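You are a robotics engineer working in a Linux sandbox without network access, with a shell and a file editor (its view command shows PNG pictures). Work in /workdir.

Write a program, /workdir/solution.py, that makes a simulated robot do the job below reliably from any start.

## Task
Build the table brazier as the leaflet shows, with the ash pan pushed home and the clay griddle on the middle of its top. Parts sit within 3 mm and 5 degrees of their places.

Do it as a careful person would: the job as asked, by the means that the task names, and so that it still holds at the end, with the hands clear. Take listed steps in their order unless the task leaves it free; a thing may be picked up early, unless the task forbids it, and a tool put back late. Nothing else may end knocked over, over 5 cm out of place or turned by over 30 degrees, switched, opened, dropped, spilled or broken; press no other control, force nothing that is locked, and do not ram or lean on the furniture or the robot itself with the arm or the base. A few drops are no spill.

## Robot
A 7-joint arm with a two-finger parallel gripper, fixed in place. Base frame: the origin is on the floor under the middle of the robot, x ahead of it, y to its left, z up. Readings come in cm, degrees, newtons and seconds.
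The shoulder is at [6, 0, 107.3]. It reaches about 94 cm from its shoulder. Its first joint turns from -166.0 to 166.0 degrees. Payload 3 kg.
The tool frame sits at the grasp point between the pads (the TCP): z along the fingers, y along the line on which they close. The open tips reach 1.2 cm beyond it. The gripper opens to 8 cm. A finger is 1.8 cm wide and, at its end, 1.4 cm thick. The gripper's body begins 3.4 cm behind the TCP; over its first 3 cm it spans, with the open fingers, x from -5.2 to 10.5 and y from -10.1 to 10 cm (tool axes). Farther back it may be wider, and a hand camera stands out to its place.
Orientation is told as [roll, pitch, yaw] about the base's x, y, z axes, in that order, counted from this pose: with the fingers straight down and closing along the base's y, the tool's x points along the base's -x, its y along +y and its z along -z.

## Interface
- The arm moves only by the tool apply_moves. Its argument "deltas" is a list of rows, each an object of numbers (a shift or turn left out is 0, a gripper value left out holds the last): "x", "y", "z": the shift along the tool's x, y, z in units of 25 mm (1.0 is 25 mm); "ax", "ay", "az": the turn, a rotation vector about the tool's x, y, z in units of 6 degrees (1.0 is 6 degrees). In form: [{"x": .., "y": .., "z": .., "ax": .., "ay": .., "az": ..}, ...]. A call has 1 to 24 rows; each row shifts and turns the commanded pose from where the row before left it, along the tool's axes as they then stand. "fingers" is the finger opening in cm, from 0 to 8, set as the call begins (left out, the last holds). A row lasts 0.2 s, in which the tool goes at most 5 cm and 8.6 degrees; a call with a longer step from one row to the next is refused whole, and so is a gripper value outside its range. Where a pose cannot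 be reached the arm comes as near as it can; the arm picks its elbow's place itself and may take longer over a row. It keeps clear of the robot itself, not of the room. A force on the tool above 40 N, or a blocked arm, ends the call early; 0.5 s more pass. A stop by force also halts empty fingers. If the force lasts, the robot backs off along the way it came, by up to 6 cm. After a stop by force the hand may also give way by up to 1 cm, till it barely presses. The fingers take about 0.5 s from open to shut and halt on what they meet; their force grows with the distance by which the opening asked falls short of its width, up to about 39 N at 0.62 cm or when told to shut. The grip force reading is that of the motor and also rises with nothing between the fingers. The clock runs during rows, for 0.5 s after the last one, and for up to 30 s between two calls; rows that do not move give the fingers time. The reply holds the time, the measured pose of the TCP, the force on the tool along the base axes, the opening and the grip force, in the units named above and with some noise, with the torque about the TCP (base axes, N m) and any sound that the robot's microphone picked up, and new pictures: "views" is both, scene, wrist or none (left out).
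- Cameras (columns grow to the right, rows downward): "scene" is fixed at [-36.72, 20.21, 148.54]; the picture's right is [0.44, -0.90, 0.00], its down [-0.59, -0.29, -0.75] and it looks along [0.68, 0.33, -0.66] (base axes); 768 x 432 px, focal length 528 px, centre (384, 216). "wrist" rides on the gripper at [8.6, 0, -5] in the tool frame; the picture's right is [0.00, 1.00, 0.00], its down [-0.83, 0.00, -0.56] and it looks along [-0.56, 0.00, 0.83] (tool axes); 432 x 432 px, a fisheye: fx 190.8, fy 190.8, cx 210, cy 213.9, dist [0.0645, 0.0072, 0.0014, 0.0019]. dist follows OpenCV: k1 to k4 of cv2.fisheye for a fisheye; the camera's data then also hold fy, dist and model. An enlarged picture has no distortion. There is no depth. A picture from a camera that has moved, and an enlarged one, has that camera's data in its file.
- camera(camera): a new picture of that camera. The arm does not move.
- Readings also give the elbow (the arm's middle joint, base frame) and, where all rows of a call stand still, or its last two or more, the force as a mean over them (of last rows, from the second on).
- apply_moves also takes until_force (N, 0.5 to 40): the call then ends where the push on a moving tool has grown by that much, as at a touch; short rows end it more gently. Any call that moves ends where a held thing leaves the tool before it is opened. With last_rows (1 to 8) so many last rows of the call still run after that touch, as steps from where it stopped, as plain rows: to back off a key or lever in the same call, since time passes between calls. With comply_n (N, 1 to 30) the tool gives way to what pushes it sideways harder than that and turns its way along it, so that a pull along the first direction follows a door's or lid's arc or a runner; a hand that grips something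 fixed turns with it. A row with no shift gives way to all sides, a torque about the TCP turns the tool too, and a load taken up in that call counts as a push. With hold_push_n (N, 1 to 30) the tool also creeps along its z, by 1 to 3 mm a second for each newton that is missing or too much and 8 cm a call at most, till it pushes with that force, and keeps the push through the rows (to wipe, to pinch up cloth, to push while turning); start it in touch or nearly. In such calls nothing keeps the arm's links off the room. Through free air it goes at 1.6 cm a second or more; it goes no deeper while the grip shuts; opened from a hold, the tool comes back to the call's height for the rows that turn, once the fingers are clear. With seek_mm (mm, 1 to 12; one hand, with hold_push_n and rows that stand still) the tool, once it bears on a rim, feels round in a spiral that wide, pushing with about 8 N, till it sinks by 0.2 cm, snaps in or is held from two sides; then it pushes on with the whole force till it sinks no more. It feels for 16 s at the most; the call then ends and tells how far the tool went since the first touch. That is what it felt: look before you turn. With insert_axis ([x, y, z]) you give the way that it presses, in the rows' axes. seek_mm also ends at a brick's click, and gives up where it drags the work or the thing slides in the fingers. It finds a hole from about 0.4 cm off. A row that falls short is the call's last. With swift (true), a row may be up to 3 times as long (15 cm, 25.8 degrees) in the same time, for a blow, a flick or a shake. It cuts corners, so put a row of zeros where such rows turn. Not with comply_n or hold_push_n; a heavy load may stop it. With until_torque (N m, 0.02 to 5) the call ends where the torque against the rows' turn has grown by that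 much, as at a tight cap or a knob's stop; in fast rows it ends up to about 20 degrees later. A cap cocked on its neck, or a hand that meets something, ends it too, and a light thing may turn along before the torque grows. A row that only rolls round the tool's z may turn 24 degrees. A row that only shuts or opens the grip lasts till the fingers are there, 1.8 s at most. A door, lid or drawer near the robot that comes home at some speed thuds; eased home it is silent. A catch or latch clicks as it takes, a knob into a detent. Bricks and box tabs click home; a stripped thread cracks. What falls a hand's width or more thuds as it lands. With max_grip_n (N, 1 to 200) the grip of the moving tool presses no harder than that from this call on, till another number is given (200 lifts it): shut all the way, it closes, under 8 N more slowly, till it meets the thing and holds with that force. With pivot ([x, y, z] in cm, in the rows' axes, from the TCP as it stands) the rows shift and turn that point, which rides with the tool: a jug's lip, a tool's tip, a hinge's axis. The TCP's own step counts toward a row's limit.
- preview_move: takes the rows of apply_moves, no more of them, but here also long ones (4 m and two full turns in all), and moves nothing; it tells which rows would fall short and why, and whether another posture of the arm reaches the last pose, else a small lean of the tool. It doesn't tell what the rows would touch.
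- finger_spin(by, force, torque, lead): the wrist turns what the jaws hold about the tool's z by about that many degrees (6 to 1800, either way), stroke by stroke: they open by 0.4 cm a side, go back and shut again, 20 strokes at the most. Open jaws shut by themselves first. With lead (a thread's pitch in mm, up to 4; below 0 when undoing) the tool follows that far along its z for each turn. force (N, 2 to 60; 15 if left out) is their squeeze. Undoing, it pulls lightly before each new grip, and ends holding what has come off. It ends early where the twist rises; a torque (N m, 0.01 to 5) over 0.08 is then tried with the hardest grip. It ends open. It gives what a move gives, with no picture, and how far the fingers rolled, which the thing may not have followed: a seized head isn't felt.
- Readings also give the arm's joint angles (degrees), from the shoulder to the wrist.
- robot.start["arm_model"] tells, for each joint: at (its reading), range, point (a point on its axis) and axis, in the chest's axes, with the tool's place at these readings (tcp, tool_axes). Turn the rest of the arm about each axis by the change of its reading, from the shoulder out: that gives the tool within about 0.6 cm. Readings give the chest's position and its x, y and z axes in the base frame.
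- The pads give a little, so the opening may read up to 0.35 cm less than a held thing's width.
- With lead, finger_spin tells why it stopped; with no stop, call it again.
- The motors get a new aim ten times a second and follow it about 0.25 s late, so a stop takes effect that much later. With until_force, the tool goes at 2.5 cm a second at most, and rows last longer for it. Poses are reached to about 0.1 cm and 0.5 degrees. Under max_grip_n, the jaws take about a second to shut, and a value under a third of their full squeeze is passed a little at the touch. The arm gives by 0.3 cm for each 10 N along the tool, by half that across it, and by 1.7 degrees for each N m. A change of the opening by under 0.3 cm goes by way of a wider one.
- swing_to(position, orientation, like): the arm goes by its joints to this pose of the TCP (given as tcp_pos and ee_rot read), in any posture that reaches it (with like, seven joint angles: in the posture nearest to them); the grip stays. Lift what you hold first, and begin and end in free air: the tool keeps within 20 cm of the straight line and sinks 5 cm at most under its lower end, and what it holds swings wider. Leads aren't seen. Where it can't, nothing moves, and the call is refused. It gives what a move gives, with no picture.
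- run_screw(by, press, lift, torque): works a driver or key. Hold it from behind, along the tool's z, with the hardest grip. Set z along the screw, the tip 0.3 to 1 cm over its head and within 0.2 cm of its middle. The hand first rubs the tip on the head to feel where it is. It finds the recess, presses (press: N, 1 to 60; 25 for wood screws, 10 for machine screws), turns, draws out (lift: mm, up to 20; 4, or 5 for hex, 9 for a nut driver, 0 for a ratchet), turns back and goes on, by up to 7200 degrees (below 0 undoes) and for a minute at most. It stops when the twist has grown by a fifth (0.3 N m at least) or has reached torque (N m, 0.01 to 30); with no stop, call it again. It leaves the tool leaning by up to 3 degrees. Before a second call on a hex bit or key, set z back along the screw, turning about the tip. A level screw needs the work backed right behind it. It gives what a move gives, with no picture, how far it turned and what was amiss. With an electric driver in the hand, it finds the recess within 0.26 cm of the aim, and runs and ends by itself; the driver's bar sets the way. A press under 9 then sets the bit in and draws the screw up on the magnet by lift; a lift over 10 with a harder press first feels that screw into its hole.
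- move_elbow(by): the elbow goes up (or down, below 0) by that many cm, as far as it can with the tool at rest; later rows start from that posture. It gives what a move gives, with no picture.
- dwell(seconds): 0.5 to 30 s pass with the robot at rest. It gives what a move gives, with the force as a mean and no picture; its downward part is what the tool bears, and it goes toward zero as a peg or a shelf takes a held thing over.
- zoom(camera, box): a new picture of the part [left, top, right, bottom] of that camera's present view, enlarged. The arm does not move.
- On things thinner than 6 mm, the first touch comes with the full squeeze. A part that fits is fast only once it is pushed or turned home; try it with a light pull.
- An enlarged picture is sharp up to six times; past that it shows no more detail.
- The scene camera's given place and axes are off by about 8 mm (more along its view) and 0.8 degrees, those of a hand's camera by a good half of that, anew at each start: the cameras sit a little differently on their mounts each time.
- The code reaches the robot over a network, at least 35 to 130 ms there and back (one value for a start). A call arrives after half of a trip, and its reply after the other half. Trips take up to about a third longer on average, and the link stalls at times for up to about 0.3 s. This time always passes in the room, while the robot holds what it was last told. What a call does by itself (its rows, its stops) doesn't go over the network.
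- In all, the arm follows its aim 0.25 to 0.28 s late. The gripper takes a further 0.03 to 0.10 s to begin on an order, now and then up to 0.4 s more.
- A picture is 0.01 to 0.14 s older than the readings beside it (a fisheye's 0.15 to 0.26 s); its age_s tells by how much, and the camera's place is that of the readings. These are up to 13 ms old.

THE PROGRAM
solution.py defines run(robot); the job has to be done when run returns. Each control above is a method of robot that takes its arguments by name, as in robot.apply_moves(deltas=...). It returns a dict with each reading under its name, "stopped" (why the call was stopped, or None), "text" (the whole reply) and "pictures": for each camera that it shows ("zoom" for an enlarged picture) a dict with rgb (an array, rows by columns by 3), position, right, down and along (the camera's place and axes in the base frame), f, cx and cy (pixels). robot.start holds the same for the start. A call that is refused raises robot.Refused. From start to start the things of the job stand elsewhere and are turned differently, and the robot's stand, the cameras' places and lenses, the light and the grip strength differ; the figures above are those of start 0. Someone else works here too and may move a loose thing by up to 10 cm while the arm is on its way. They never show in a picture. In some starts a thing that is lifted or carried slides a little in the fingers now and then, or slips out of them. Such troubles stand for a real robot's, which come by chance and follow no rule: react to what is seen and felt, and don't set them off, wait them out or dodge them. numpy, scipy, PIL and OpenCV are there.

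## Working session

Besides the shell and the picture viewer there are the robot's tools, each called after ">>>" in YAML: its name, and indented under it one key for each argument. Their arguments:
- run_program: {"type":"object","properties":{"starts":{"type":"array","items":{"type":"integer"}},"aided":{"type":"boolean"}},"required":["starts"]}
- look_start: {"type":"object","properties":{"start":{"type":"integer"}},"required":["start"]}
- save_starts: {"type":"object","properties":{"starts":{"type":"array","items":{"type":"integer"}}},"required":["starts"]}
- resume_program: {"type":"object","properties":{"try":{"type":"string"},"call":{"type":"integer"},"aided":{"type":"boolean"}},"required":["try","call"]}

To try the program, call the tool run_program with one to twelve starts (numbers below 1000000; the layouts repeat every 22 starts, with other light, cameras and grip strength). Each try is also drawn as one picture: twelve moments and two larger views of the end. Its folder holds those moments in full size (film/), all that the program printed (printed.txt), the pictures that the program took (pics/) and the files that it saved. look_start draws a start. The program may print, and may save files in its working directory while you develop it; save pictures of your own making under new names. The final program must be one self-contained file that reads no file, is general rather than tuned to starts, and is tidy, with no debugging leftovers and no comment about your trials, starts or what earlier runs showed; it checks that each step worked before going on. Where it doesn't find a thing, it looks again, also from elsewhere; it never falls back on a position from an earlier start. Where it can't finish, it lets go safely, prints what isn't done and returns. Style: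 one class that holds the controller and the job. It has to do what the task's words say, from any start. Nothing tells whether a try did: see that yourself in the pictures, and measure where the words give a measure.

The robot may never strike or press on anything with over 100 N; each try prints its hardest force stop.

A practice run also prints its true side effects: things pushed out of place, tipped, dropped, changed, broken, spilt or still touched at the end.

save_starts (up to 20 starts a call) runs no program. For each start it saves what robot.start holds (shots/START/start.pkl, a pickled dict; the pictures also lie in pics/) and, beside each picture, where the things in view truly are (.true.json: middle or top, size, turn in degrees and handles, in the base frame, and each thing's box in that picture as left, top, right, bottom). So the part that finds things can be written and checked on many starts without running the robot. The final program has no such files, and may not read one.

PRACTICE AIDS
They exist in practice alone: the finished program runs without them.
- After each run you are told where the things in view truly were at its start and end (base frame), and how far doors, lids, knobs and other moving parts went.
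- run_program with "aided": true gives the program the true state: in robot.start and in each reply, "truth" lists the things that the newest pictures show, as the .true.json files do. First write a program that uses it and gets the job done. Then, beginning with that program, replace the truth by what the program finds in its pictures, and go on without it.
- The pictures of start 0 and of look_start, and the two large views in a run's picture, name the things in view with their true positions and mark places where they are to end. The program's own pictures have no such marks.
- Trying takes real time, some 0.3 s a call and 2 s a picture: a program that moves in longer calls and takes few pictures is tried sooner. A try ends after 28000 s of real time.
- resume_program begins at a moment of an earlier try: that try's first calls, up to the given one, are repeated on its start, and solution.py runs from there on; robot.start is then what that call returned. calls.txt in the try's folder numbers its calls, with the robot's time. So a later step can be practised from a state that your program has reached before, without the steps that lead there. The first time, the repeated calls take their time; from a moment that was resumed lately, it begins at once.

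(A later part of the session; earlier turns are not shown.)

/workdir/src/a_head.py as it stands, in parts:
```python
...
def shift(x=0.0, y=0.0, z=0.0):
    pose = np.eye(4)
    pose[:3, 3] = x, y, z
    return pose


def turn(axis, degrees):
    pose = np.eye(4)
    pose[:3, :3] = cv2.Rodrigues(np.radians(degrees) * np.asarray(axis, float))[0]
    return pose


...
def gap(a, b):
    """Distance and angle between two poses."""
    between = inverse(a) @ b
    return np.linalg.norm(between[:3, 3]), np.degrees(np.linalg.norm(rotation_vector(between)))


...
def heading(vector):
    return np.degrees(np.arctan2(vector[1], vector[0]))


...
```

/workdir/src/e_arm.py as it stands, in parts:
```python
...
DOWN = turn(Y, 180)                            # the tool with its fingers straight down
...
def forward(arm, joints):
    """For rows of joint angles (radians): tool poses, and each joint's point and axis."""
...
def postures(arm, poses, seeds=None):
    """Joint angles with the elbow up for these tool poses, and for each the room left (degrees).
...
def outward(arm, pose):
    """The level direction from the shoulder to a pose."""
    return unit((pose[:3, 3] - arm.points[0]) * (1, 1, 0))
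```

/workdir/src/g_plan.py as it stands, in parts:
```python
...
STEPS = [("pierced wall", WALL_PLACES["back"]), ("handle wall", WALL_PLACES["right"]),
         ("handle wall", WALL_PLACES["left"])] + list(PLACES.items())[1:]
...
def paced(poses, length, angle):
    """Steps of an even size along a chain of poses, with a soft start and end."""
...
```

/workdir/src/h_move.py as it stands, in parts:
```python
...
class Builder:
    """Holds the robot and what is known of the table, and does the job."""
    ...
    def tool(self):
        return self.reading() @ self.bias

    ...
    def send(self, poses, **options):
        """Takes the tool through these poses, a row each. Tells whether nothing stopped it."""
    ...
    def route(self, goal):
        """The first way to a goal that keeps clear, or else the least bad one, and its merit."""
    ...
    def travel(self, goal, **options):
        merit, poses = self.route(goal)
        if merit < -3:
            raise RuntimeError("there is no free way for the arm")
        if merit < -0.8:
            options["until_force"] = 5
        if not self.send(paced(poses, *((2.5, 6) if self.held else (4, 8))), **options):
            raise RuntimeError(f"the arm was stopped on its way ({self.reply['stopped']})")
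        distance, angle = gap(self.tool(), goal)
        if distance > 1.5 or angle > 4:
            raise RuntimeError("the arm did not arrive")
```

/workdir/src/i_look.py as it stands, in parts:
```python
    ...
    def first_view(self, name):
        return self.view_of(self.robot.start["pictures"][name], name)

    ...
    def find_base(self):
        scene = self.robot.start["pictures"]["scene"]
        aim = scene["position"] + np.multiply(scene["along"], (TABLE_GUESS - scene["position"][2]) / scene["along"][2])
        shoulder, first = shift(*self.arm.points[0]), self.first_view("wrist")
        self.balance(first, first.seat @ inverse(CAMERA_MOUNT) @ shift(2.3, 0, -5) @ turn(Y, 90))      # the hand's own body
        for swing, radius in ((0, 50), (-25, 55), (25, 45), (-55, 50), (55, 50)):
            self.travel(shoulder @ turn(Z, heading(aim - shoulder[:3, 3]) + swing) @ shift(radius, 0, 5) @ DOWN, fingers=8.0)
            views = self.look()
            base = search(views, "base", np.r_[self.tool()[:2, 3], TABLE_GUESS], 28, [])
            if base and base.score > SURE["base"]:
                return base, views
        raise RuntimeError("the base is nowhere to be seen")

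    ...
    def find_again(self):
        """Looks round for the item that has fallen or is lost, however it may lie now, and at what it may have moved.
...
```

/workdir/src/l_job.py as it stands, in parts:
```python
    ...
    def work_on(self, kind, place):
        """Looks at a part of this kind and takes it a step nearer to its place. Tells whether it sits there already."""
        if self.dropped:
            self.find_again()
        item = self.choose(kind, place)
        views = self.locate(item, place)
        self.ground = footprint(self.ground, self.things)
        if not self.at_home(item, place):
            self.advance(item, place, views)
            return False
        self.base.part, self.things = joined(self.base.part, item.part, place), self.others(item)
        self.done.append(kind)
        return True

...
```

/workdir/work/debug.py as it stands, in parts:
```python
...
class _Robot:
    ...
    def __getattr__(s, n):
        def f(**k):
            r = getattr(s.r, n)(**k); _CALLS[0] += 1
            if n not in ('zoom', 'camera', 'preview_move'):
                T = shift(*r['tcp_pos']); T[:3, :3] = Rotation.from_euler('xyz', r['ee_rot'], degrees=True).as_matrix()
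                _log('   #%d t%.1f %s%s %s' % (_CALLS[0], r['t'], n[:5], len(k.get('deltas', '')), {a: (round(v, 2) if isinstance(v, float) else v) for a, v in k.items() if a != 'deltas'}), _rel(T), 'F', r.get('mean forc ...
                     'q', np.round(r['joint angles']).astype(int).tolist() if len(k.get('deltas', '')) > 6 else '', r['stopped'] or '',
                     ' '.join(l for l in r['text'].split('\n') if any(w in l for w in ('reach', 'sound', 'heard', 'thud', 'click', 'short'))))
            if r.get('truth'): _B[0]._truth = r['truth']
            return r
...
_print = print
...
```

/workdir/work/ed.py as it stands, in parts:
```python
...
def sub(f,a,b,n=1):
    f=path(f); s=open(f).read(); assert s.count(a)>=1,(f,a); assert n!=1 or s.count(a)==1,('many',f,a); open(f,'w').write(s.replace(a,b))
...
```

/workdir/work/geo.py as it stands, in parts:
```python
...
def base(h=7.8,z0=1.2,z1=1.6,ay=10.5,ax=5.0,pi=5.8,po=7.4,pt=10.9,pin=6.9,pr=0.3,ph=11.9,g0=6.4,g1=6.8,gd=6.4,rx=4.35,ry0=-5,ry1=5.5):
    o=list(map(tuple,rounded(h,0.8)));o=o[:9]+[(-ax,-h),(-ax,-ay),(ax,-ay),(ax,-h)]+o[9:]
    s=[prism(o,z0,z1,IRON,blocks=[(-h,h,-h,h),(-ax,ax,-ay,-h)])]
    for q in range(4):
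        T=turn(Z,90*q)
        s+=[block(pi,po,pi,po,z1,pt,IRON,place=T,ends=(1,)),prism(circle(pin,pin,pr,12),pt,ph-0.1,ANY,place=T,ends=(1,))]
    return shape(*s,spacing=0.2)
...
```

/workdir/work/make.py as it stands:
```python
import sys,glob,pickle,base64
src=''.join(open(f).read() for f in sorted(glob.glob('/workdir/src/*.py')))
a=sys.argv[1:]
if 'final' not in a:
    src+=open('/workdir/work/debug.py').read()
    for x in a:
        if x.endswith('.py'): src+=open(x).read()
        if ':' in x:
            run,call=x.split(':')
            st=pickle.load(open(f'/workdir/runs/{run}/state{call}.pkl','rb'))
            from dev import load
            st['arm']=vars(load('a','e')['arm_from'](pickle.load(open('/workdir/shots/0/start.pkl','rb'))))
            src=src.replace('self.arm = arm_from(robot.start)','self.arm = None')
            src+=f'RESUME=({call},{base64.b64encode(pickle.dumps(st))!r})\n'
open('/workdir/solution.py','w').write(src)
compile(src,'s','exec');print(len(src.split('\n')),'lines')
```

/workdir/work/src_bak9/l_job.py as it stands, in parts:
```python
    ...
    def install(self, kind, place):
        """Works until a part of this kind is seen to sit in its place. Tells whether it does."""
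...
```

```bash
cd /workdir; sed -n 1,45p src/j_plan*; cat src/f_find*
```

```text
    # ------------------------------------------------------------ planning

    def holds(self, item, poses, grips):
        """For each pose of an item and each grip, how well the hand comes to it. What was tried before counts less."""
        chains = [[pose @ last for last in (grip.scoop + grip.rise)[-1:]] + approach(grip, pose) for pose in poses for grip in grips]
        merits = self.ease(chains, [grip.opening for grip in grips] * len(poses), blocks_of(self.others(item)))
        for attempt in self.attempts:
            merits -= 0.55 * np.array([np.abs((chain[-1] - attempt) * (5, 5, 5, 1)).max() < 0.8 for chain in chains])
        tall = blocks_of([other for other in self.others(item) if other.kind != "rack"])
        for n, (pose, grip) in enumerate(product(poses, grips)):
            if merits[n] > 0 and grip.scoop:
                raised = blocks_at(pose @ grip.scoop[-1] @ inverse(grip.carried), item.part.boxes)
                merits[n] = min(merits[n], 1 + 3 * clearance(raised, tall))
            elif merits[n] > 0 and grip.feel and abs(pose[2, 1]) < 0.998:      # it lies level once nothing props it up
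                merits[n] = min(merits[n], clearance(blocks_at(pose, item.part.boxes), blocks_of(self.others(item))) - 0.5)
        return merits.reshape(len(poses), len(grips))

    def fittings(self, item, places):
        """The grips on an item, each with one of these places and how well it brings the item there."""
        grips = [Record(**vars(grip), place=place @ twin)
                 for grip in grips_for(item) for place in places for twin in SYMMETRY[item.kind]]
        chains = np.array([[pose @ grip.carried for pose in way_home(item.kind, self.base.pose @ grip.place, grip.short)]
                           for grip in grips])
        _, firsts, alike = np.unique(chains.round(3), axis=0, return_index=True, return_inverse=True)
        merits = self.ease(chains[firsts], [grips[n].release for n in firsts], blocks_of(self.others(item)))
        for grip, merit in zip(grips, merits[alike.ravel()]):
            grip.merit = merit
        return grips

    def best_grip(self, item, grips, need):
        """The best of these grips among those that reach the item where it is, or None."""
        ranked = [(min(merit, grip.merit) + (merit + grip.merit) / 10 - grip.cost
                   - gap(item.pose, self.base.pose @ grip.place)[1] / 900, grip)
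                  for grip, merit in zip(grips, self.holds(item, [item.pose], grips)[0]) if merit > need]
        return max(ranked, key=lambda option: option[0])[1] if ranked else None

    def borne(self, item, pose):
        """Would the table, or the rack or the base if the item rests on that, bear it in this pose?"""
        centre = carry(pose @ inverse(item.pose), middle(item))
        if lowest(blocks_at(pose, item.part.boxes)) > self.level() + 0.6:
            if self.on_base(item):
                return np.abs(carry(inverse(self.base.pose), centre)[:2]).max() < 6
            return any(np.all(np.abs(carry(inverse(rack.pose), centre)[:2]) < (5.8, 4.6 if lies_flat(item) else 9))
                       for rack in self.things if rack.kind == "rack")
        return (cv2.pointPolygonTest(self.ground, tuple(centre[:2]), True) > 3


# ---------------------------------------------------------------- finding the parts

ROUGH, FINE = (1.5, 1.1, 0.8, 0.6, 0.4, 0.3, 0.2), (0.5, 0.4, 0.3, 0.2, 0.15, 0.1, 0.07, 0.05)
FLAT, IN_SLOT, PROPPED = (3, 3, 0.01, 0, 0, 20), (3, 2, 0.01, 0.4, 0, 10), (3, 3, 1, 10, 8, 20)
BUILT_IN, ANYHOW = (0.3, 0.3, 0.3, 1.5, 1.5, 3), (2, 2, 2, 15, 15, 15)
SLOT = np.array([[(-7.5, -0.8, -0.1), (7.5, 0.8, 1.4)]])
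NEXT_SLOTS = [shift(x) for x in (0, -1.5, 1.5)]      # the grate looks much the same one slot on
IN_RACK = shift(z=RACK_FLOOR)
HANDLE_ON_TOP = shift(0, 4.35, 2.43) @ turn(X, 105)
SURE = {"base": 0.6, "ash pan": 0.33, "pot frame": 0.5, "griddle": 0.5, "grate": 0.5}
RESTS = {"base": [(np.eye(4), 360)], "ash pan": [(shift(y=-4.65), 360)], "grate": [(np.eye(4), 180)],
         "pot frame": [(np.eye(4), 90)], "griddle": [(np.eye(4), 180)], "draught wall": [(IN_RACK, 180)],
         "handle wall": [(HANDLE_ON_TOP, 360)]}


def thing(kind, pose, fallen=False, placed=False):
    return Record(kind=kind, part=(FALLEN if fallen else SHAPES)[kind], pose=pose, fallen=fallen, placed=placed,
                  lost_at=None)


def become(item, other):
    item.part, item.pose, item.placed, item.fallen = other.part, other.pose, other.placed, other.fallen


def middle(item):
    return carry(item.pose, (item.part.boxes.min((0, 1)) + item.part.boxes.max((0, 1))) / 2)


def points_of(item):
    return carry(item.pose, item.part.points)


def lies(item):
    return item.kind.endswith("wall") and slant(item.pose[:3, 2]) > 30


def lies_flat(item):
    return abs(item.pose[2, 1]) > 0.9


def screens_of(things, *left_out):
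    return [(other.pose, other.part.boxes) for other in things if all(other is not item for item in left_out)]


def settled(views, item, reaches, screens):
    """The item as it fits the views best, resting as it does now, with its share of matched outline."""
    result = thing(item.kind, item.pose, item.fallen, item.placed)
    part, freedom, pivot = result.part, FLAT, shift(*middle(item))
    if item.placed or item.fallen:
        freedom = ANYHOW if item.fallen else BUILT_IN
    elif lies(item):
        freedom, pivot = PROPPED, item.pose @ shift(z=WALL_HEIGHT / 2) @ turn(X, -90)
    elif item.kind.endswith("wall"):
        part, freedom, pivot = cornered(part), IN_SLOT, item.pose
        screens = screens + [(item.pose, SLOT)]
    result.pose, _ = fit(views, part, item.pose, freedom, reaches, screens, pivot)
    share, result.count = support(views, result.part, result.pose, screens)
    tint = tinted(views, result.part, result.pose, screens)
    if item.kind == "pierced wall" and (item.fallen or item.placed):      # it mirrors what is round it
        share, tint = 0.7 * share + 0.3 * support(views, VENTS, result.pose, screens)[0], tint + 0.25
    result.score = share * result.count / (result.count + 15) * ramp(tint, 0, 0.7)
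    return result


def convincing(item):
    """The score above which a fit is believed."""
    if item.placed:
        return 0.33
    return 0.58 if item.fallen and item.kind == "pierced wall" else SURE.get(item.kind, 0.42)


def rocked(views, item, screens):
    """The fit of a fallen item, tipped this way and that about its edges till it gets no better."""
    size = np.ptp(item.part.boxes, axis=(0, 1))
    sides = np.eye(3)[np.argsort(size)[1:]]
    while item.fallen and item.score < 0.75:
        centre = carry(inverse(item.pose), middle(item))
        edges = [(shift(*centre + end * size * across), along) for along, across in (sides, sides[::-1]) for end in (0.5, -0.5)]
        guesses = [item.pose @ edge @ turn(along, angle) @ inverse(edge) for edge, along in edges for angle in (10, -10, 22, -22)]
        best = max((settled(views, thing(item.kind, guess, True), ROUGH[2:] + FINE[4:6], screens) for guess in guesses),
                   key=lambda fitted: fitted.score)
        if best.score < item.score + 0.02:
            break
        item = best
    return item


def in_fingers(views, item, pads, screens):
    """The pose of a held item, which may have turned about the pads or slid between them."""
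    edge_on = item.grip.width < 0.5
    part = cornered(item.part) if edge_on else item.part
    down = unit(pads[:3, :3] @ (pads[2, :3] * (-1, 0, -1)))
    near, far = ([view for view in views if view.name == name] for name in ("wrist", "scene"))
    clues = [(near, part, True), (far, item.part, not edge_on)] + [(far, VENTS, False)] * (item.kind == "pierced wall")

    def attempt(guess, reaches, seen=views):
        pose, _ = fit(seen, part, guess, item.grip.play, reaches, screens, pads)
        away, turned = np.linalg.norm(carry(pose @ inverse(item.pose), pads[:3, 3]) - pads[:3, 3]), gap(pose, item.pose)[1]
        shares, counts = np.transpose([support(group, marks, pose, screens, evenly) for group, marks, evenly in clues])
        change = away / 8 + turned / 50
        doubt = min(change, 0.08) + change / 6 + edge_on * np.clip(turned - 1, 0, 2) / 25
        return np.average(shares, weights=np.minimum(counts, 60) + 1) - doubt / (1 + edge_on * (counts[1] > 60)), pose

    tried = [attempt(item.pose, reaches) for reaches in (FINE, FINE[3:], FINE[5:])]
    if max(score for score, _ in tried) < 0.78:
        moves = list(product((0,), (0,), (0, 3, -3, 6, -6, 10, -10, 15, -15, 22, -22, 30, -30)))
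        moves += product((0.7, 1.4, 2.1, 2.8), (0,), (0, 7, -7, 16, -16))
        facing = far if edge_on and support(far, item.part, item.pose, screens)[1] > 60 else []
        if facing:
            moves += product((0, 1.2), (1, -1), (0, 8, -8, 18, -18))
        guesses = [shift(*slid * down + side * np.cross(down, pads[:3, 1])) @ pads @ turn(Y, angle) @ inverse(pads) @ item.pose
                   for slid, side, angle in moves]
        rough = [attempt(guess, (0.8, 0.6, 0.4, 0.3, 0.15, 0.08), facing or views) for guess in guesses]
        rough.sort(key=lambda fitted: -fitted[0])
        tried += [attempt(pose, reaches) for _, pose in rough[:3] for reaches in (FINE, FINE[4:])]
    return max(tried, key=lambda fitted: fitted[0])[1]


def true_up(view, base, screens):
    """Corrects the place of a view's camera by the base, whose pose is known. Tells whether that went well."""
    start, best = view.camera, (0, view.camera)
    for pitch, yaw in sorted(product(np.arange(-2, 2.1, 0.5), repeat=2), key=np.linalg.norm):
        view.camera = start @ turn(X, pitch) @ turn(Y, yaw)
        view.camera = view.camera @ fit([view], base.part, base.pose, np.zeros(6), ROUGH[1:] + FINE[4:], screens,
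                                        lens_freedom=(0.5, 0.5, 1, 1, 1, 0.7))[1]
        share, count = support([view], base.part, base.pose, screens)
        if count > 60 and share > best[0]:
            best = share, view.camera
        if best[0] > 0.78:
            break
    share, view.camera = best
    return share > 0.5


def twins(item):
    """Poses in which a part looks nearly as it does in this one."""
    if item.kind == "griddle":
        moves = [turn(Z, angle) for angle in range(0, 180, 12)]
    elif item.kind == "base":
        moves = QUARTERS
    elif item.kind == "grate":
        moves = [quarter @ slot for quarter in QUARTERS[:2] for slot in NEXT_SLOTS]
    elif item.kind.endswith("wall") and item.fallen:
        moves = [shift(z=WALL_HEIGHT / 2) @ turn(axis, 180) @ shift(z=-WALL_HEIGHT / 2) for axis in (0 * X, X, Y, Z)]
    elif item.kind == "handle wall" and lies(item):
        about = shift(*middle(item))
        return [about @ quarter @ inverse(about) @ item.pose for quarter in QUARTERS]
    elif item.kind == "handle wall":
        moves = QUARTERS[::2]
    elif item.kind == "ash pan":
        moves = [np.eye(4), shift(y=12) @ turn(Z, 180)]
    else:
        moves = QUARTERS[:1]
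    return [item.pose @ move for move in moves]


def nearest(views, point, count):
    """The views that show a point best."""
    def remoteness(view):
        local = carry(inverse(view.camera), point)
        return np.linalg.norm(local) + 100 * (not in_picture(view, local, project(view, local), 25) or local[1] > 0.3 * local[2])
    return sorted(views, key=remoteness)[:count]


def overlaps(item, others):
    """Does the item take up room that another thing has?"""
    blocks = blocks_at(item.pose, item.part.boxes)
    return any(np.linalg.norm(middle(other) - middle(item)) < 1.5
               or clearance(blocks, blocks_at(other.pose, other.part.boxes)) < -0.7
               for other in others if "rack" not in (item.kind, other.kind))


def best_of(views, kind, guesses, others, fallen=False):
    """The best of the fits that begin at these guesses, or None."""
    screens = screens_of(others)

    def ranked(poses, reaches):
        items = [thing(kind, pose, fallen) for pose in poses]
        items = [settled(nearest(views, middle(item), 4), item, reaches, screens) for item in items]
        return sorted((item for item in items if fallen and item.score > 0.72 or not overlaps(item, others)),
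                      key=lambda item: -item.score)

    first = ranked(guesses, ROUGH)[:4 if fallen else 2]
    if first and first[0].score < 0.7:
        first += [rocked(nearest(views, middle(item), 4), item, screens) for item in first if fallen]
    second = ranked([pose for item in first for pose in twins(item)], ROUGH[1:] + FINE[4:6])
    return second[0] if second else None


def table_edge(views, base, screens):
    """The table, found by its front edge, which runs along before the base."""
    part = SHAPES["table"]
    poses = [fit(views, part, base.pose @ turn(Z, yaw) @ shift(y=y), (0, 2, 0, 0, 0, 5), ROUGH + FINE[4:], screens)[0]
             for y in np.arange(-29, -10, 2.5) for yaw in (0, -7, 7)]
    return thing("table", max(poses, key=lambda pose: np.prod(support(views, part, pose, screens))))


def search(views, kind, centre, radius, others):
    """The likeliest part of this kind round a point on the table, or None."""
    wide = [view for view in views if view.dist is not None]
    screens = screens_of([other for other in others if other.kind != "rack"])
    guesses = [pose for rest, period in RESTS.get(kind, ())
               for pose in likely_poses(wide, SHAPES[kind], rest, np.arange(0, period, 10), centre, radius, screens)]
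    racked = [other for other in others if other.kind.endswith("wall") and not lies(other) and not other.placed]
    for wall in racked[:1]:
        level = shift(*wall.pose[:3, 3]) @ turn(Z, heading(wall.pose[:3, 0]))
        for half in QUARTERS[::2]:
            if kind == "rack":
                guesses += [level @ half @ shift(0, -slot, -RACK_FLOOR) for slot in RACK_SLOTS]
            elif kind.endswith("wall"):
                guesses += [level @ shift(y=y) @ half for y in np.arange(-12, 12.1, 1.2) if abs(y) > 2]
    if kind.endswith("wall"):
        guesses += [rack.pose @ shift(0, slot, RACK_FLOOR) @ half for rack in others if rack.kind == "rack"
                    for slot in RACK_SLOTS for half in QUARTERS[::2]]
    if kind == "base":
        guesses += [pose @ turn(Z, angle) for pose in guesses[:3] for angle in range(10, 90, 10)]
    return best_of(views, kind, guesses, others)


def leaning_poses(others):
    """Poses in which a wall stands in the rack or leans on one that does."""
    poses = [rack.pose @ shift(0, slot, RACK_FLOOR) for rack in others if rack.kind == "rack" for slot in RACK_SLOTS]
    for wall in (other for other in others if other.kind.endswith("wall") and not lies(other)):
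        for half, foot, away in product(QUARTERS[::2], (0, RACK_TOP - RACK_FLOOR), np.arange(1.5, 8.6, 1)):
            angle = max(np.arctan2(away, WALL_HEIGHT - foot), np.arcsin(away / WALL_HEIGHT))
            poses.append(wall.pose @ half @ shift(0, away + 2 * SHEET, foot) @ turn(X, np.degrees(angle)))
    return poses


def vented_poses(view, count=3):
    """Poses of the pierced wall that go with the likeliest double rows of spots in a view."""
    grey = view.rgb.mean(-1)
    ring = np.array([np.roll(grey, step, (0, 1)) for step in np.round(circle(0, 0, 3.7, 12)).astype(int)])
    contrast = np.abs(cv2.GaussianBlur(grey, (0, 0), 0.7) - np.median(ring, 0)) - 1.5 * ring.std(0)
    spots = np.argwhere((contrast == cv2.dilate(contrast, np.ones((5, 5)))) & (contrast > 4))[:, ::-1]
    spots = spots[np.linalg.norm(spots - (view.cx, view.cy), axis=1) < 1.05 * view.f]
    if len(spots) < 8:
        return []
    lens = np.array([(view.f, 0, view.cx), (0, view.f, view.cy), (0, 0, 1)])
    rays = cv2.fisheye.undistortPoints(spots[None].astype(float), lens, np.array(view.dist))[0]
    tree = KDTree(rays)
    near = tree.query(rays, 7)[1]
    origin, along, up = np.array([(rays[n[0]], rays[a] - rays[n[0]], rays[b] - rays[n[0]])
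                                  for n in near for a in n[1:] for b in n[1:] if a != b]).transpose(1, 0, 2)[:, :, None]
    columns, rows = np.tile(np.arange(-3, 4), 2)[:, None], np.repeat((0, 1), 7)[:, None]
    misses, partners = tree.query(origin + columns * along + rows * up)
    hits = ramp(misses / np.minimum(*np.linalg.norm([along, up], axis=3)), 0.5, 0.1)
    hits *= np.abs(np.sum(unit(along) * unit(up), 2)) < 0.85
    poses = []
    for n in np.argsort(-hits.sum(1))[:count]:
        if hits[n].sum() > 7:
            _, turns, shifts, _ = cv2.solvePnPGeneric(HOLES[hits[n] > 0], rays[partners[n, hits[n] > 0]], np.eye(3), None,
                                                      flags=cv2.SOLVEPNP_IPPE)
            poses += [view.camera @ nudge(np.r_[offset[:, 0], angles[:, 0]]) for angles, offset in zip(turns, shifts)]
    return [pose @ flip for pose in poses if np.isfinite(pose).all() for flip in (np.eye(4), shift(z=12.5) @ turn(X, 180))]


def search_fallen(views, kind, centre, radius, others):
    """The likeliest part of this kind round a point, however it lies there, or None."""
    part = FALLEN[kind]
    tint = GREY if part.tints[0] == METAL else part.tints[0]
    kin = {BLUE: (BLUE,), RED: (RED, CLAY), CLAY: (RED, CLAY)}.get(tint, (ANY, IRON, METAL, PAPER))
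    alike = [(other.pose, other.part.boxes[np.isin(other.part.box_owners, other.part.owners[np.isin(other.part.tints, kin)])])
             for other in others if other.kind != "rack"]
    wide = [view for view in views if view.dist is not None]
    guesses = tumbled_poses(wide, part, UPRIGHT if kind.endswith("wall") else np.eye(4), tint, centre, radius,
                            screens_of(others), alike)
    if kind.endswith("wall"):
        guesses += [pose for pose in leaning_poses(others) if np.linalg.norm(pose[:2, 3] - centre[:2]) < radius + 6]
    if kind == "pierced wall":
        guesses += [pose for view in wide for pose in vented_poses(view) if -3 < pose[2, 3] - centre[2] < 25]
    return best_of(views, kind, guesses, others, fallen=True)
```

```bash
cd /workdir; cat work/q8.py work/off.py work/lg.sh work/sm.sh work/xone.py work/ed.py; ls runs/069_start542/*.pkl | grep state | tr '\n' ' '; grep -n " q \[" runs/069_start542/log.txt | cut -c1-200 | sed -n 1,40p
```

```text
import glob,re,sys,numpy as np
for f in sorted(glob.glob('/workdir/runs/0[5-9]*/log.txt')):
    r=f.split('/')[3]
    if r[:3] not in sys.argv[1:]: continue
    Q=[(int(m[1]),eval(m[2])) for m in re.finditer(r'#(\d+) .* q (\[.*?\])',open(f).read())]
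    q=np.array([x[1] for x in Q]); big=[n for n,x in Q if abs(x[2])>75]
    print(r[-3:],'q3 %d..%d'%(q[:,2].min(),q[:,2].max()),'n>75: %d/%d'%(len(big),len(Q)),big[:1],end=' | ')
import sys,glob,pickle,time,re,numpy as np
from dev import load
M=load(); globals().update({k:v for k,v in M.items() if not k.startswith('__')})
START=pickle.load(open('/workdir/shots/0/start.pkl','rb'))
def rel(D): return '(%.2f %.2f %.2f | %.1f %.1f %.1f)' % (*D[:3, 3], *Rotation.from_matrix(D[:3, :3]).as_euler('xyz', degrees=True))
def builder(f):
    d=pickle.load(open(glob.glob(f)[0],'rb')); views,st=d if isinstance(d,tuple) else ([],d)
    views=[Record(**dict(v,rgb=v['rgb'].astype(np.float32))) for v in views]
    b=Builder(Record(start=START,Refused=RuntimeError)); vars(b).update(st['rest']); b.lenses=st['lenses']; b.bias=np.eye(4)
    b.things=[Record(part=(FALLEN if t.get('fallen') else SHAPES)[t['kind']], **{k:(Record(**v) if isinstance(v,dict) else v) for k,v in t.items()}) for t in st['things']]
    for t in b.things: t.fallen=getattr(t,'fallen',False); t.lost_at=getattr(t,'lost_at',None)
    b.base=b.things[0]; b.table.pose=st.get('table',b.base.pose@shift(y=-18.9)); b.held=next((t for t,h in zip(b.things,st['held']) if h),None)
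    for k,p in STEPS[:len(b.done)]: b.base.part=joined(b.base.part,SHAPES[k],p)
    if views: put(b,views[0].hand[0],5.15)
    return b,views
def put(b,T,w=8):
    b.reply={'tcp_pos':T[:3,3],'ee_rot':Rotation.from_matrix((T@DOWN)[:3,:3]).as_euler('xyz',degrees=True),'grip_width':w,'joint angles':np.degrees(postures(b.arm,T)[0][0])}
#!/bin/bash
# usage: lg.sh runprefix [from-regex] [lines] [width]; calls are joined with the held pose
cd /workdir/runs/$1*; python3 - "$2" "${3:-80}" "${4:-200}" <<'P'
import sys,re
L=[]
for l in open('log.txt').read().split('\n'):
    if re.match(r'  File|    [a-z~^]| {6,}[~^]',l) or "'views'" in l: continue
    l=re.sub(r'insert_axis.: \[.*?\]','',l); l=re.sub(r'; the commanded pose.*?one| T \[.*?\]| q +(?=$| )| q \[.*?\]|: the force on the tool changed by as.*|apply|\{\}|\'','',l).replace('until_force','uf').replace('the force on the tool changed by as much as asked','F').replace('stopped in row','STOP')
    if l.startswith('      @') and L: L[-1]=re.sub(r'\(.*?\)','@'+l[8:],L[-1],count=1)
    else: L.append(re.sub(' +',' ',l))
k=next((i for i,l in enumerate(L) if re.search(sys.argv[1],l)),0)
print('\n'.join(l[:int(sys.argv[3])] for l in L[k:k+int(sys.argv[2])]))
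P
#!/bin/bash
# summary of runs
for p in "$@"; do for d in /workdir/runs/$p*; do echo "== $(basename $d) $(tail -1 $d/printed.txt)"; python3 - $d <<'P'
import sys,re
out=[];n=0
for l in open(sys.argv[1]+'/log.txt'):
    m=re.match(r' +#(\d+)',l)
    if m: n=int(m[1])
    if l.startswith('INSTALL'): out.append('| '+l[8:].split(' call')[0].split()[0][:5]+'@%s'%l.split('call ')[1].split()[0])
    elif l.startswith('TAKE'): out.append('T')
    elif l.startswith('SWEEP'): out.append('w'+l.split()[1][0])
    elif l.startswith('SLIDE'): out.append('slide')
    elif l.startswith('SIGHT'): out.append('s')
    elif l.startswith('SPOT') and '[]' not in l: out.append('spot'+l[l.index('['):].strip())
    elif l.startswith('REMEASURE') and 'False' in l: out.append('lost')
    elif l.startswith('RAISE'): out.append('<%d %s>'%(n,l[9:].strip()))
    elif l.startswith('   route'): out.append('route'+l.split()[1])
    elif re.match(r'\w*Error|\w*Refused',l): out.append(l.strip()[:200])
    if m and re.search('thud|above 40|blocked',l): out.append('!%d'%n)
print(' '.join(out)[:900])
P
done; done
def EXPERIMENT(b):
    _print('installed', b.install(*STEPS[len(b.done)]))
import glob
def path(f): return f if '/' in f else glob.glob('/workdir/src/'+f+'*')[0]
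def sub(f,a,b,n=1):
    f=path(f); s=open(f).read(); assert s.count(a)>=1,(f,a); assert n!=1 or s.count(a)==1,('many',f,a); open(f,'w').write(s.replace(a,b))
def cut(f,a,b,new):
    f=path(f); s=open(f).read(); i=s.index(a); j=s.index(b,i+1) if b else len(s); open(f,'w').write(s[:i]+new+s[j:])
runs/069_start542/state125.pkl runs/069_start542/state127.pkl runs/069_start542/state129.pkl runs/069_start542/state149.pkl runs/069_start542/state155.pkl runs/069_start542/state158.pkl runs/069_start542/state183.pkl runs/069_start542/state186.pkl runs/069_start542/state20.pkl runs/069_start542/state204.pkl runs/069_start542/state229.pkl runs/069_start542/state237.pkl runs/069_start542/state249.pkl runs/069_start542/state253.pkl runs/069_start542/state278.pkl runs/069_start542/state281.pkl runs/069_start542/state313.pkl runs/069_start542/state316.pkl runs/069_start542/state339.pkl runs/069_start542/state43.pkl runs/069_start542/state46.pkl runs/069_start542/state71.pkl runs/069_start542/state74.pkl runs/069_start542/state85.pkl 1:   #1 t2.5 apply9 {'fingers': 8.0} (30.68 43.64 112.00 | -0.4 0.0 60.7) F [-0.4, 0.2, -0.5] T [0.0, 0.04, 0.02] w 8.01 0.1 q [42, -10, 17, 122, 3, 67, -2]  
3:   #3 t7.8 apply11 {} (1.48 -1.22 23.04 | 0.2 -3.3 139.3) F [-1.0, 0.5, 0.8] T [-0.01, 0.02, 0.04] w 8.01 0.0 q [42, 3, 14, 131, 3, 46, -85]  
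5:   #6 t11.8 apply12 {} (2.34 3.86 21.20 | -0.4 19.9 59.1) F [-0.1, -0.1, 0.1] T [-0.02, 0.04, 0.0] w 8.01 0.0 q [54, 23, 6, 103, -2, 74, 2]  
9:   #12 t18.9 apply12 {} (-1.58 0.70 22.74 | 0.2 -3.1 -21.3) F [-0.2, 0.1, -0.1] T [-0.01, -0.02, 0.0] w 8.01 0.1 q [46, 4, 16, 131, -6, 45, 87]  
12:   #15 t24.0 apply7 {} (19.84 2.11 22.67 | -0.3 10.3 0.3) F [0.2, -0.1, -0.2] T [0.0, 0.01, 0.01] w 8.01 0.2 q [35, 32, 11, 88, 1, 68, 43]  
14:   #17 t27.0 apply7 {} (26.09 2.69 25.04 | -0.0 -5.0 41.8) F [0.4, -0.1, 0.1] T [0.04, -0.03, 0.01] w 8.01 0.0 q [30, 33, 15, 86, -9, 57, 5]  
16:   #19 t30.2 apply8 {} (20.28 0.79 23.28 | -0.4 3.1 91.4) F [0.3, 0.0, 0.5] T [-0.02, 0.02, -0.01] w 8.01 0.0 q [25, 28, 23, 96, -15, 61, -38]  
36:   #24 t71.7 apply18 {'fingers': 1.3} (23.34 -8.41 15.26 | -0.1 -0.0 -5.7) F [1.1, -0.2, -0.2] T [0.02, 0.01, 0.0] w 1.28 0.1 q [32, 27, 4, 110, -3, 44, 44]  
40:   #28 t77.0 apply7 {'until_force': 5} (23.44 -8.44 9.28 | -0.1 -0.0 -5.5) F [-0.2, 0.4, 0.1] T [0.02, -0.01, 0.02] w 1.28 0.1 q [33, 33, 4, 109, -3, 38, 44]  
42:   #30 t80.4 apply7 {'until_force': 15} (23.41 -8.46 12.24 | -0.1 -0.0 -6.1) F [-0.2, -0.6, -2.1] T [-0.03, 0.0, -0.02] w 0.19 37.6 q [32, 30, 4, 110, -3, 41, 44]  
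45:   #32 t85.9 apply17 {} (0.12 6.61 20.42 | -0.0 0.1 0.2) F [0.4, 0.7, -1.0] T [0.02, -0.03, 0.0] w 0.19 38.0 q [49, 16, 14, 118, -5, 47, 65]  
53:   #38 t94.6 apply13 {'until_force': 3} (0.10 6.59 19.62 | -0.2 -0.2 0.1) F [-1.4, 0.3, -1.0] T [-0.05, 0.11, -0.05] w 0.19 38.3 q [49, 17, 14, 118, -6, 46, 66]  
55:   #39 t96.6 apply7 {'until_force': 4} (0.10 6.57 18.63 | -0.2 -0.3 0.1) F [-0.8, -0.3, -1.9] T [0.05, 0.05, -0.02] w 0.19 38.2 q [49, 18, 14, 118, -6, 45, 66]  
57:   #40 t100.8 apply18 {'until_force': 6} (0.07 6.62 11.61 | -0.3 -0.3 0.1) F [0.3, 0.0, -2.0] T [-0.01, -0.03, -0.01] w 0.19 37.8 q [50, 26, 12, 119, -10, 37, 68]  
59:   #41 t102.8 apply10 {'until_force': 4} (0.10 6.59 11.18 | -0.2 -0.4 0.1) F [-0.3, 0.4, -2.1] T [-0.01, -0.01, 0.0] w 0.19 38.2 q [50, 26, 12, 119, -10, 36, 69] stopped in row 7: the force on the 
64:   #44 t111.5 apply17 {} (2.37 2.86 18.55 | -0.0 -20.1 122.1) F [-1.6, -0.3, -1.0] T [0.06, -0.07, -0.03] w 1.31 0.0 q [11, 18, 45, 129, 12, 32, -79]  
71:   #47 t116.5 apply12 {} (20.31 -7.89 17.65 | 0.1 -20.0 37.8) F [1.0, -0.6, 0.5] T [0.05, 0.02, 0.0] w 1.31 0.0 q [30, 17, 7, 129, -7, 14, 5]  
75:   #50 t126.1 apply19 {'fingers': 1.3} (23.72 -5.78 15.13 | -1.2 0.2 174.2) F [-1.0, 0.2, 0.0] T [-0.01, 0.04, 0.02] w 1.31 0.2 q [7, 34, 34, 105, -24, 47, -122]  
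79:   #54 t131.3 apply7 {'until_force': 5} (23.65 -5.57 9.15 | -1.9 0.0 174.1) F [-0.1, -0.6, 0.9] T [-0.01, 0.01, -0.02] w 1.31 0.1 q [9, 41, 31, 104, -28, 42, -120]  
84:   #58 t140.9 apply20 {} (6.55 -0.03 20.46 | -0.0 0.1 90.3) F [-1.0, -0.2, -1.4] T [0.0, 0.01, -0.01] w 0.23 37.9 q [23, 15, 31, 122, -11, 46, -30]  
92:   #64 t148.7 apply13 {'until_force': 3} (6.74 0.20 19.21 | 0.1 0.1 90.1) F [-0.6, 0.7, -2.0] T [0.03, 0.0, 0.0] w 0.23 38.0 q [23, 16, 31, 122, -12, 45, -29] stopped in row 10: the force on the to
100:   #68 t157.3 apply18 {'until_force': 6} (6.60 0.24 10.68 | -0.0 0.2 90.1) F [0.7, -0.9, -2.1] T [-0.04, -0.03, 0.0] w 0.23 38.8 q [27, 26, 26, 122, -20, 35, -23]  
102:   #69 t159.8 apply10 {'until_force': 4} (6.60 0.25 10.17 | -0.0 0.1 90.1) F [0.9, 0.9, -2.4] T [0.02, -0.01, 0.0] w 0.23 38.5 q [27, 27, 26, 122, -20, 35, -23] stopped in row 9: the force on the 
107:   #72 t167.9 apply14 {} (2.66 0.52 18.67 | -0.1 -20.0 -6.9) F [-0.8, 0.4, -0.6] T [0.0, 0.0, -0.04] w 1.34 0.0 q [48, 10, 11, 131, -36, 36, 95]  
118:   #78 t183.6 apply20 {'fingers': 0.0} (7.86 15.22 9.69 | -0.1 5.1 120.2) F [0.2, 0.9, 0.0] T [-0.02, 0.0, -0.04] w 0.0 27.3 q [33, 52, 36, 85, -39, 58, -39]  
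121:   #81 t187.7 apply7 {'until_force': 5} (7.72 15.09 4.29 | -0.0 5.1 120.1) F [0.1, 0.5, -0.5] T [0.02, -0.02, 0.01] w 0.0 27.5 q [35, 57, 34, 84, -41, 54, -38]  
122:   #82 t190.2 apply11 {'until_force': 4} (7.79 15.14 3.85 | -0.0 5.1 120.1) F [-0.3, -0.8, 0.5] T [0.02, -0.01, 0.04] w 0.0 27.6 q [35, 58, 33, 83, -41, 54, -38] stopped in row 9: the force on the
124:   #84 t193.4 apply7 {'hold_push_n': 7, 'insert_axis': [-0.08416928031306241, 0.001611438246503992, 0.9964501671023791]} (5.46 16.00 3.82 | -0.2 4.9 120.0) F [1.9, -0.1, 6.7] T [0.03, 0.04, -0.01]
127:   #86 t201.1 apply22 {} (4.25 14.72 14.43 | -0.1 -5.0 -29.2) F [-0.1, 0.4, -0.4] T [-0.02, 0.04, 0.02] w 0.0 27.5 q [52, 36, 13, 96, -17, 50, 102]  
131:   #89 t212.3 apply24 {'fingers': 6.8} (4.95 15.44 14.57 | -8.4 -3.3 155.7) F [-0.3, -0.6, 0.0] T [0.02, 0.02, 0.04] w 6.79 0.1 q [20, 47, 49, 99, -42, 45, -70]  
132:   #90 t216.3 apply17 {'fingers': 6.8} (5.54 15.93 8.58 | 0.2 17.3 -87.2) F [-0.8, 0.1, 0.8] T [0.02, 0.01, 0.0] w 6.79 0.1 q [9, 65, 59, 99, -67, 41, -178]  
138:   #96 t227.2 apply19 {'until_force': 15} (5.38 18.20 8.36 | 0.0 30.1 -87.3) F [0.5, 0.3, -1.9] T [0.02, 0.05, 0.01] w 5.13 37.6 q [8, 69, 58, 99, -73, 27, -176]  
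139:   #97 t229.3 apply7 {'until_force': 15} (5.37 18.32 11.37 | 0.0 30.0 -87.3) F [-0.6, 0.4, -2.2] T [0.05, -0.03, -0.01] w 5.13 37.5 q [7, 67, 60, 100, -71, 29, -176]  
144:   #100 t238.6 apply24 {} (-7.04 0.68 25.19 | -0.4 69.2 -177.4) F [0.8, 0.0, -2.8] T [-0.05, 0.05, 0.01] w 5.13 37.6 q [-17, -16, 99, 140, -75, 55, -42]  
153:   #107 t253.4 apply11 {'until_force': 3} (-7.22 0.02 18.00 | -0.2 74.7 179.6) F [1.4, -0.8, -0.1] T [-0.03, -0.03, 0.03] w 5.13 37.7 q [-30, -34, 115, 139, -67, 49, -34] stopped in row 7: the for
161:   #112 t260.4 apply9 {'until_force': 4} (-8.45 0.06 16.95 | 7.7 87.3 -172.3) F [0.3, -0.3, -2.2] T [0.02, 0.05, 0.01] w 5.13 37.8 q [-34, -40, 125, 136, -69, 61, -26]  
164:   #114 t263.5 apply18 {'until_force': 6} (-8.40 0.06 15.43 | 6.8 87.3 -173.3) F [-0.1, -0.5, -2.3] T [0.03, 0.05, -0.01] w 5.13 37.6 q [-36, -43, 127, 135, -68, 60, -25] stopped in row 3: the for
167:   #116 t266.1 apply17 {'until_force': 6} (-8.46 0.04 15.08 | 6.7 87.3 -173.3) F [-0.4, 0.4, -2.2] T [-0.01, 0.09, -0.06] w 5.13 37.2 q [-36, -43, 127, 135, -68, 60, -25] stopped in row 3: the for
170:   #118 t269.0 apply16 {'until_force': 6} (-8.54 0.02 14.20 | 5.5 87.4 -174.4) F [-2.9, 0.5, -1.1] T [0.09, -0.06, -0.22] w 5.13 37.3 q [-36, -45, 128, 134, -67, 59, -24] stopped in row 4: the for
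173:   #120 t271.5 apply13 {'until_force': 6} (-8.56 0.01 14.03 | -1.4 87.7 178.5) F [-0.7, 1.1, -1.6] T [0.02, -0.01, -0.02] w 5.13 37.2 q [-36, -45, 128, 134, -67, 59, -24] stopped in row 2: the for
```

```bash
cd /workdir/work; cp -r ../src src_bak12; cat > xelb.py <<'E'
def _elb(b, by):
    q0 = np.round(b.reply['joint angles']).tolist(); e0 = b.reply['elbow']; T = b.tool()
    b.reply = b.robot.move_elbow(by=by)
    _print('elbow', by, q0, e0, '->', np.round(b.reply['joint angles']).tolist(), b.reply['elbow'], 'tool moved %.2f %.2f' % gap(T, b.tool()), 'model', np.degrees(postures(b.arm, b.tool())[0][0]).round(), b.reply['text'][:200].replace('\n', ' '))
_tr = Builder.travel
def _travel(b, goal, **k):
    _tr(b, goal, **k)
    if abs(b.reply['joint angles'][2]) > 35: _elb(b, 15)
Builder.travel = _travel
def EXPERIMENT(b):
    _print('installed', b.install(*STEPS[len(b.done)]))
E
python3 make.py 069_start542:85 xelb.py
```

```text
2270 lines
```

>>> resume_program:
  try: "069_start542"
  call: 85

```text
start 542: the program ran to its end; ended at 278 s after 37 calls; force stops 0; side effects: none; picture: runs/070_start542/film.png
truly, at the start (base frame, cm): pierced wall middle [56.9, 37.0, 79.3], turned -6.0 degrees; handle wall middle [57.2, 40.3, 79.3], turned -6.0 degrees; handle wall middle [40.7, 58.7, 75.5], turned -179.0 degrees; draught wall middle [56.6, 33.7, 79.3], turned -6.0 degrees; ash pan middle [72.3, 37.3, 75.7], turned 177.0 degrees; fire grate middle [60.1, 57.7, 75.5], turned 2.0 degrees; pot frame middle [11.0, 57.5, 75.0], turned 0.0 degrees; clay griddle middle [13.0, 39.0, 75.5], turned 20.0 degrees; wall rack middle [57.2, 39.8, 75.1], turned -6.0 degrees; brazier base middle [33.5, 44.1, 79.9], turned 0.0 degrees
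truly, at the end (base frame, cm): pierced wall middle [33.6, 52.1, 80.3], turned 0.0 degrees; handle wall middle [40.2, 45.6, 80.3], turned -90.0 degrees; handle wall middle [26.7, 45.5, 80.3], turned 90.0 degrees; draught wall middle [56.6, 33.7, 79.3], turned -6.0 degrees; ash pan middle [72.3, 37.3, 75.7], turned 177.0 degrees; fire grate middle [60.1, 57.7, 75.5], turned 2.0 degrees; pot frame middle [11.0, 57.5, 75.0], turned 0.0 degrees; clay griddle middle [13.0, 39.0, 75.5], turned 20.0 degrees; brazier base middle [33.5, 44.1, 79.9], turned 0.0 degrees; brazier leaflet middle [36.5, 75.4, 87.3], turned 0.0 degrees; wall rack middle [57.2, 39.8, 75.1], turned -6.0 degrees; ring bracket middle [-11.1, 47.6, 75.7], turned 4.0 degrees; hinge fork middle [-10.7, 37.5, 76.8], turned 0.0 degrees
elbow 15 [10.0, 64.0, 58.0, 99.0, -65.0, 41.0, -179.0] [34.58, 12.2, 117.09] -> [40.0, 43.0, 22.0, 104.0, -11.0, 23.0, -209.0] [24.58, 19.76, 125.07] tool moved 0.06 0.10 model [  33.   45.   29.  103.  -23.   24. -201.] t: 217.3 tcp_pos: [38.81, 61.41, 82.48] ee_rot: [-0.1, 17.0, -86.9] ft_force: [-0.3, -0.2, -1.4] wrist_torque: [-0.03, 0.01, 0.01] grip_width: 6.81 grasp_force: 0.0 joint angles: [39.9, 42.6, 22.0, 10
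elbow 15 [33.0, 24.0, 56.0, 138.0, -96.0, 93.0, -29.0] [16.85, 15.12, 134.12] -> [59.0, 16.0, 29.0, 138.0, -90.0, 82.0, -29.0] [10.81, 15.62, 135.85] tool moved 0.04 0.14 model [ 87.  14.  -0. 138. -86.  75. -29.] t: 242.7 tcp_pos: [26.25, 45.3, 93.12] ee_rot: [0.3, 75.1, -179.5] ft_force: [0.2, 0.2, -2.0] wrist_torque: [0.01, 0.02, 0.02] grip_width: 5.14 grasp_force: 37.8 joint angles: [59.0, 16.1, 28.6, 137.8
installed True
calls 122 t 278.1 real 64 cpu 12
```

```bash
cd /workdir; grep -E " q \[|INSTALL|TAKE|RAISE" runs/069_start538/log.txt | sed -E 's/ F \[.*\] T \[[^]]*\] w [0-9.]+ [0-9.]+//' | cut -c1-150 | awk '/INSTALL draught/{f=1} f' | head -40; ls runs/069_start538 | grep state | tr '\n' ' '
```

```text
INSTALL draught wall call 116 cpu 71
   #117 t263.5 apply9 {} (19.17 -12.72 18.32 | 0.0 -5.1 -46.5) q [-14, 1, 15, 142, -9, 38, 99]  
TAKE draught wall (-0.00 0.00 6.65 | 0.0 -0.0 0.0) open 1.3 scoop 0 short 0.0
   #120 t272.2 apply24 {'fingers': 1.3} (19.65 -13.56 14.43 | -0.2 -0.1 139.7) q [-28, 6, 26, 144, -5, 31, -92]  
   #121 t274.2 apply7 {'fingers': 1.3} (19.88 -13.97 13.56 | -1.0 0.1 -168.9) q [-33, 8, 30, 144, -6, 29, -144]  
   #125 t279.5 apply7 {'until_force': 5} (19.98 -13.98 7.41 | -1.6 -0.0 -169.1) q [-29, 18, 24, 143, -17, 20, -136]  
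   #127 t283.2 apply7 {'until_force': 15} (19.96 -13.83 10.36 | -1.6 -0.0 -169.1) q [-32, 13, 28, 144, -12, 24, -140]  
   #129 t288.9 apply17 {} (0.15 -6.62 18.69 | 0.1 -0.0 179.7) q [-14, -10, 40, 152, 11, 36, -118]  
   #136 t295.5 apply14 {'until_force': 3} (0.20 -6.63 17.60 | -0.2 -0.3 179.7) q [-14, -8, 40, 152, 10, 34, -117] stopped in row 9: the force on the t
   #140 t301.4 apply8 {'until_force': 4} (0.20 -6.42 16.64 | -0.0 -0.2 179.9) q [-14, -6, 40, 152, 7, 32, -115] stopped in row 5: the force on the too
   #143 t308.1 apply18 {'until_force': 6} (0.13 -6.42 9.01 | -0.1 -0.2 179.9) q [-12, 11, 34, 152, -17, 20, -98]  
   #144 t309.3 apply10 {'until_force': 4} (0.20 -6.42 8.96 | -0.1 -0.2 179.9) q [-12, 11, 34, 152, -17, 20, -98] stopped in row 3: the force on the to
   #145 t310.5 apply9 {'until_force': 4} (0.23 -6.43 8.96 | -0.1 -0.2 179.9) q [-12, 11, 34, 152, -17, 20, -98] stopped in row 3: the force on the too
   #146 t311.5 apply9 {'until_force': 4} (0.20 -6.45 8.84 | -0.1 -0.2 179.9) q [-12, 11, 34, 152, -18, 20, -97] stopped in row 2: the force on the too
   #149 t319.9 apply15 {} (-0.38 -7.29 19.20 | 0.2 -5.2 69.8) q [-20, -17, 49, 156, 24, 32, -16]  
INSTALL ash pan call 151 cpu 75
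   #152 t325.3 apply17 {} (34.85 -4.39 14.72 | 0.2 -4.8 -50.3) q [-21, 31, 19, 106, -20, 47, 104]  
TAKE ash pan (0.00 -1.56 1.70 | 0.0 7.0 90.0) open 3.3 scoop 0 short 0.0
   #155 t332.5 apply19 {'fingers': 3.3} (35.34 -11.18 8.04 | 0.2 7.2 89.9) q [-44, 41, 38, 109, -41, 50, -28]  
   #161 t341.3 apply7 {'until_force': 15} (35.46 -11.13 4.91 | -0.1 7.0 90.1) q [-43, 44, 36, 108, -43, 47, -26]  
   #164 t350.7 apply24 {} (-0.22 -21.14 12.46 | -0.3 7.0 89.5) q [-31, -26, 61, 171, 36, 35, -52]  
   #173 t370.2 apply24 {'until_force': 5} (0.04 -14.09 3.88 | 0.1 6.2 89.7) q [-112, -18, 143, 158, 34, 17, -47]  
   #175 t372.8 apply8 {'until_force': 4} (0.08 -13.77 3.55 | 0.1 6.2 89.7) q [-113, -19, 144, 157, 35, 17, -48] stopped in row 6: the force on the too
   #178 t384.3 apply22 {} (2.38 -8.43 16.49 | -0.1 10.1 -20.6) q [-105, 10, 122, 153, 4, 33, 80]  
   #181 t391.3 apply18 {'fingers': 0.0} (1.22 -15.40 16.46 | 6.8 -20.7 73.2) q [-122, 26, 117, 174, -51, 8, 15]  out of reach, approached as far as th
RAISE in travel the arm did not arrive
   #183 t399.4 apply17 {} (2.50 -8.57 16.51 | 0.1 10.1 -20.6) q [-106, 10, 123, 154, 3, 33, 80]  
   #186 t406.7 apply18 {'fingers': 0.0} (1.38 -15.57 16.43 | 6.3 -20.8 74.4) q [-123, 27, 117, 174, -51, 8, 14]  out of reach, approached as far as th
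RAISE in travel the arm did not arrive
   #188 t415.1 apply17 {} (2.48 -8.17 16.45 | 0.1 10.0 -20.6) q [-105, 8, 123, 153, 5, 33, 79]  
   #191 t422.2 apply18 {'fingers': 0.0} (1.36 -15.55 16.44 | 7.4 -20.6 71.9) q [-122, 27, 116, 174, -51, 8, 15]  out of reach, approached as far as th
RAISE in travel the arm did not arrive
   #193 t430.6 apply16 {} (2.53 -8.65 16.51 | 0.0 10.2 -20.7) q [-105, 10, 122, 154, 3, 33, 80]  
   #196 t438.1 apply18 {'fingers': 0.0} (1.34 -15.49 16.42 | 6.1 -20.8 75.0) q [-123, 26, 117, 174, -51, 8, 13]  out of reach, approached as far as th
RAISE in travel the arm did not arrive
   #198 t446.5 apply17 {} (2.29 -8.36 16.56 | -0.2 10.2 -20.9) q [-104, 10, 121, 153, 3, 33, 81]  
   #201 t453.8 apply18 {'fingers': 0.0} (1.42 -15.56 16.38 | 6.5 -21.0 73.8) q [-123, 26, 117, 174, -51, 7, 14]  out of reach, approached as far as th
RAISE in travel the arm did not arrive
state112.pkl state116.pkl state148.pkl state151.pkl state177.pkl state182.pkl state187.pkl state192.pkl state197.pkl state20.pkl state53.pkl state56.pkl state80.pkl state83.pkl 
```

```bash
cd /workdir/work; cat > e1.py <<'E'
from ed import *
sub('h','''            raise RuntimeError("the arm did not arrive")
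''','''            raise RuntimeError("the arm did not arrive")
        self.raise_elbow()

    def raise_elbow(self):
        """Brings the elbow back up, if it has drifted aside on the way."""
        joints, _ = postures(self.arm, self.tool())
        lacking = forward(self.arm, joints)[1][0, 3, 2] - self.reply["elbow"][2]
        if 25 < np.degrees(abs(self.joints()[2] - joints[0, 2])) < 90 and lacking > 0.5:
            self.reply = self.robot.move_elbow(by=float(lacking))

    def aloft(self, bearing, radius):
        """The tool pose, high over all things, at this bearing and distance from the shoulder."""
        return shift(*self.arm.points[0]) @ turn(Z, bearing) @ shift(radius, 0, 5) @ DOWN

    def untwist(self):
        """Takes the empty arm up into free air and unwinds it there, if its upper arm has wound itself round."""
        if abs(self.joints()[2]) > np.radians(80):
            pose = self.aloft(heading(outward(self.arm, self.base.pose)), 48)
            self.send(paced(self.route(pose)[1], 3, 8), until_force=10)
            if gap(self.tool(), pose)[0] < 5:
                self.reply = self.robot.swing_to(position=self.reply["tcp_pos"], orientation=self.reply["ee_rot"],
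                                                 like=np.degrees(postures(self.arm, pose)[0][0]).tolist())
''')
sub('i','''        shoulder, first = shift(*self.arm.points[0]), self.first_view("wrist")
''','''        first = self.first_view("wrist")
''')
sub('i','''            self.travel(shoulder @ turn(Z, heading(aim - shoulder[:3, 3]) + swing) @ shift(radius, 0, 5) @ DOWN, fingers=8.0)
''','''            self.travel(self.aloft(heading(aim - self.arm.points[0]) + swing, radius), fingers=8.0)
''')
sub('l','''        if self.dropped:
            self.find_again()
''','''        self.untwist()
        if self.dropped:
            self.find_again()
''')
E
python3 e1.py; sed -i "s/if len(k.get('deltas', '')) > 6 else ''/if len(k.get('deltas', '')) > 6 or n != 'apply_moves' else ''/" debug.py; python3 make.py 069_start538:177 xone.py
```

```text
2283 lines
```

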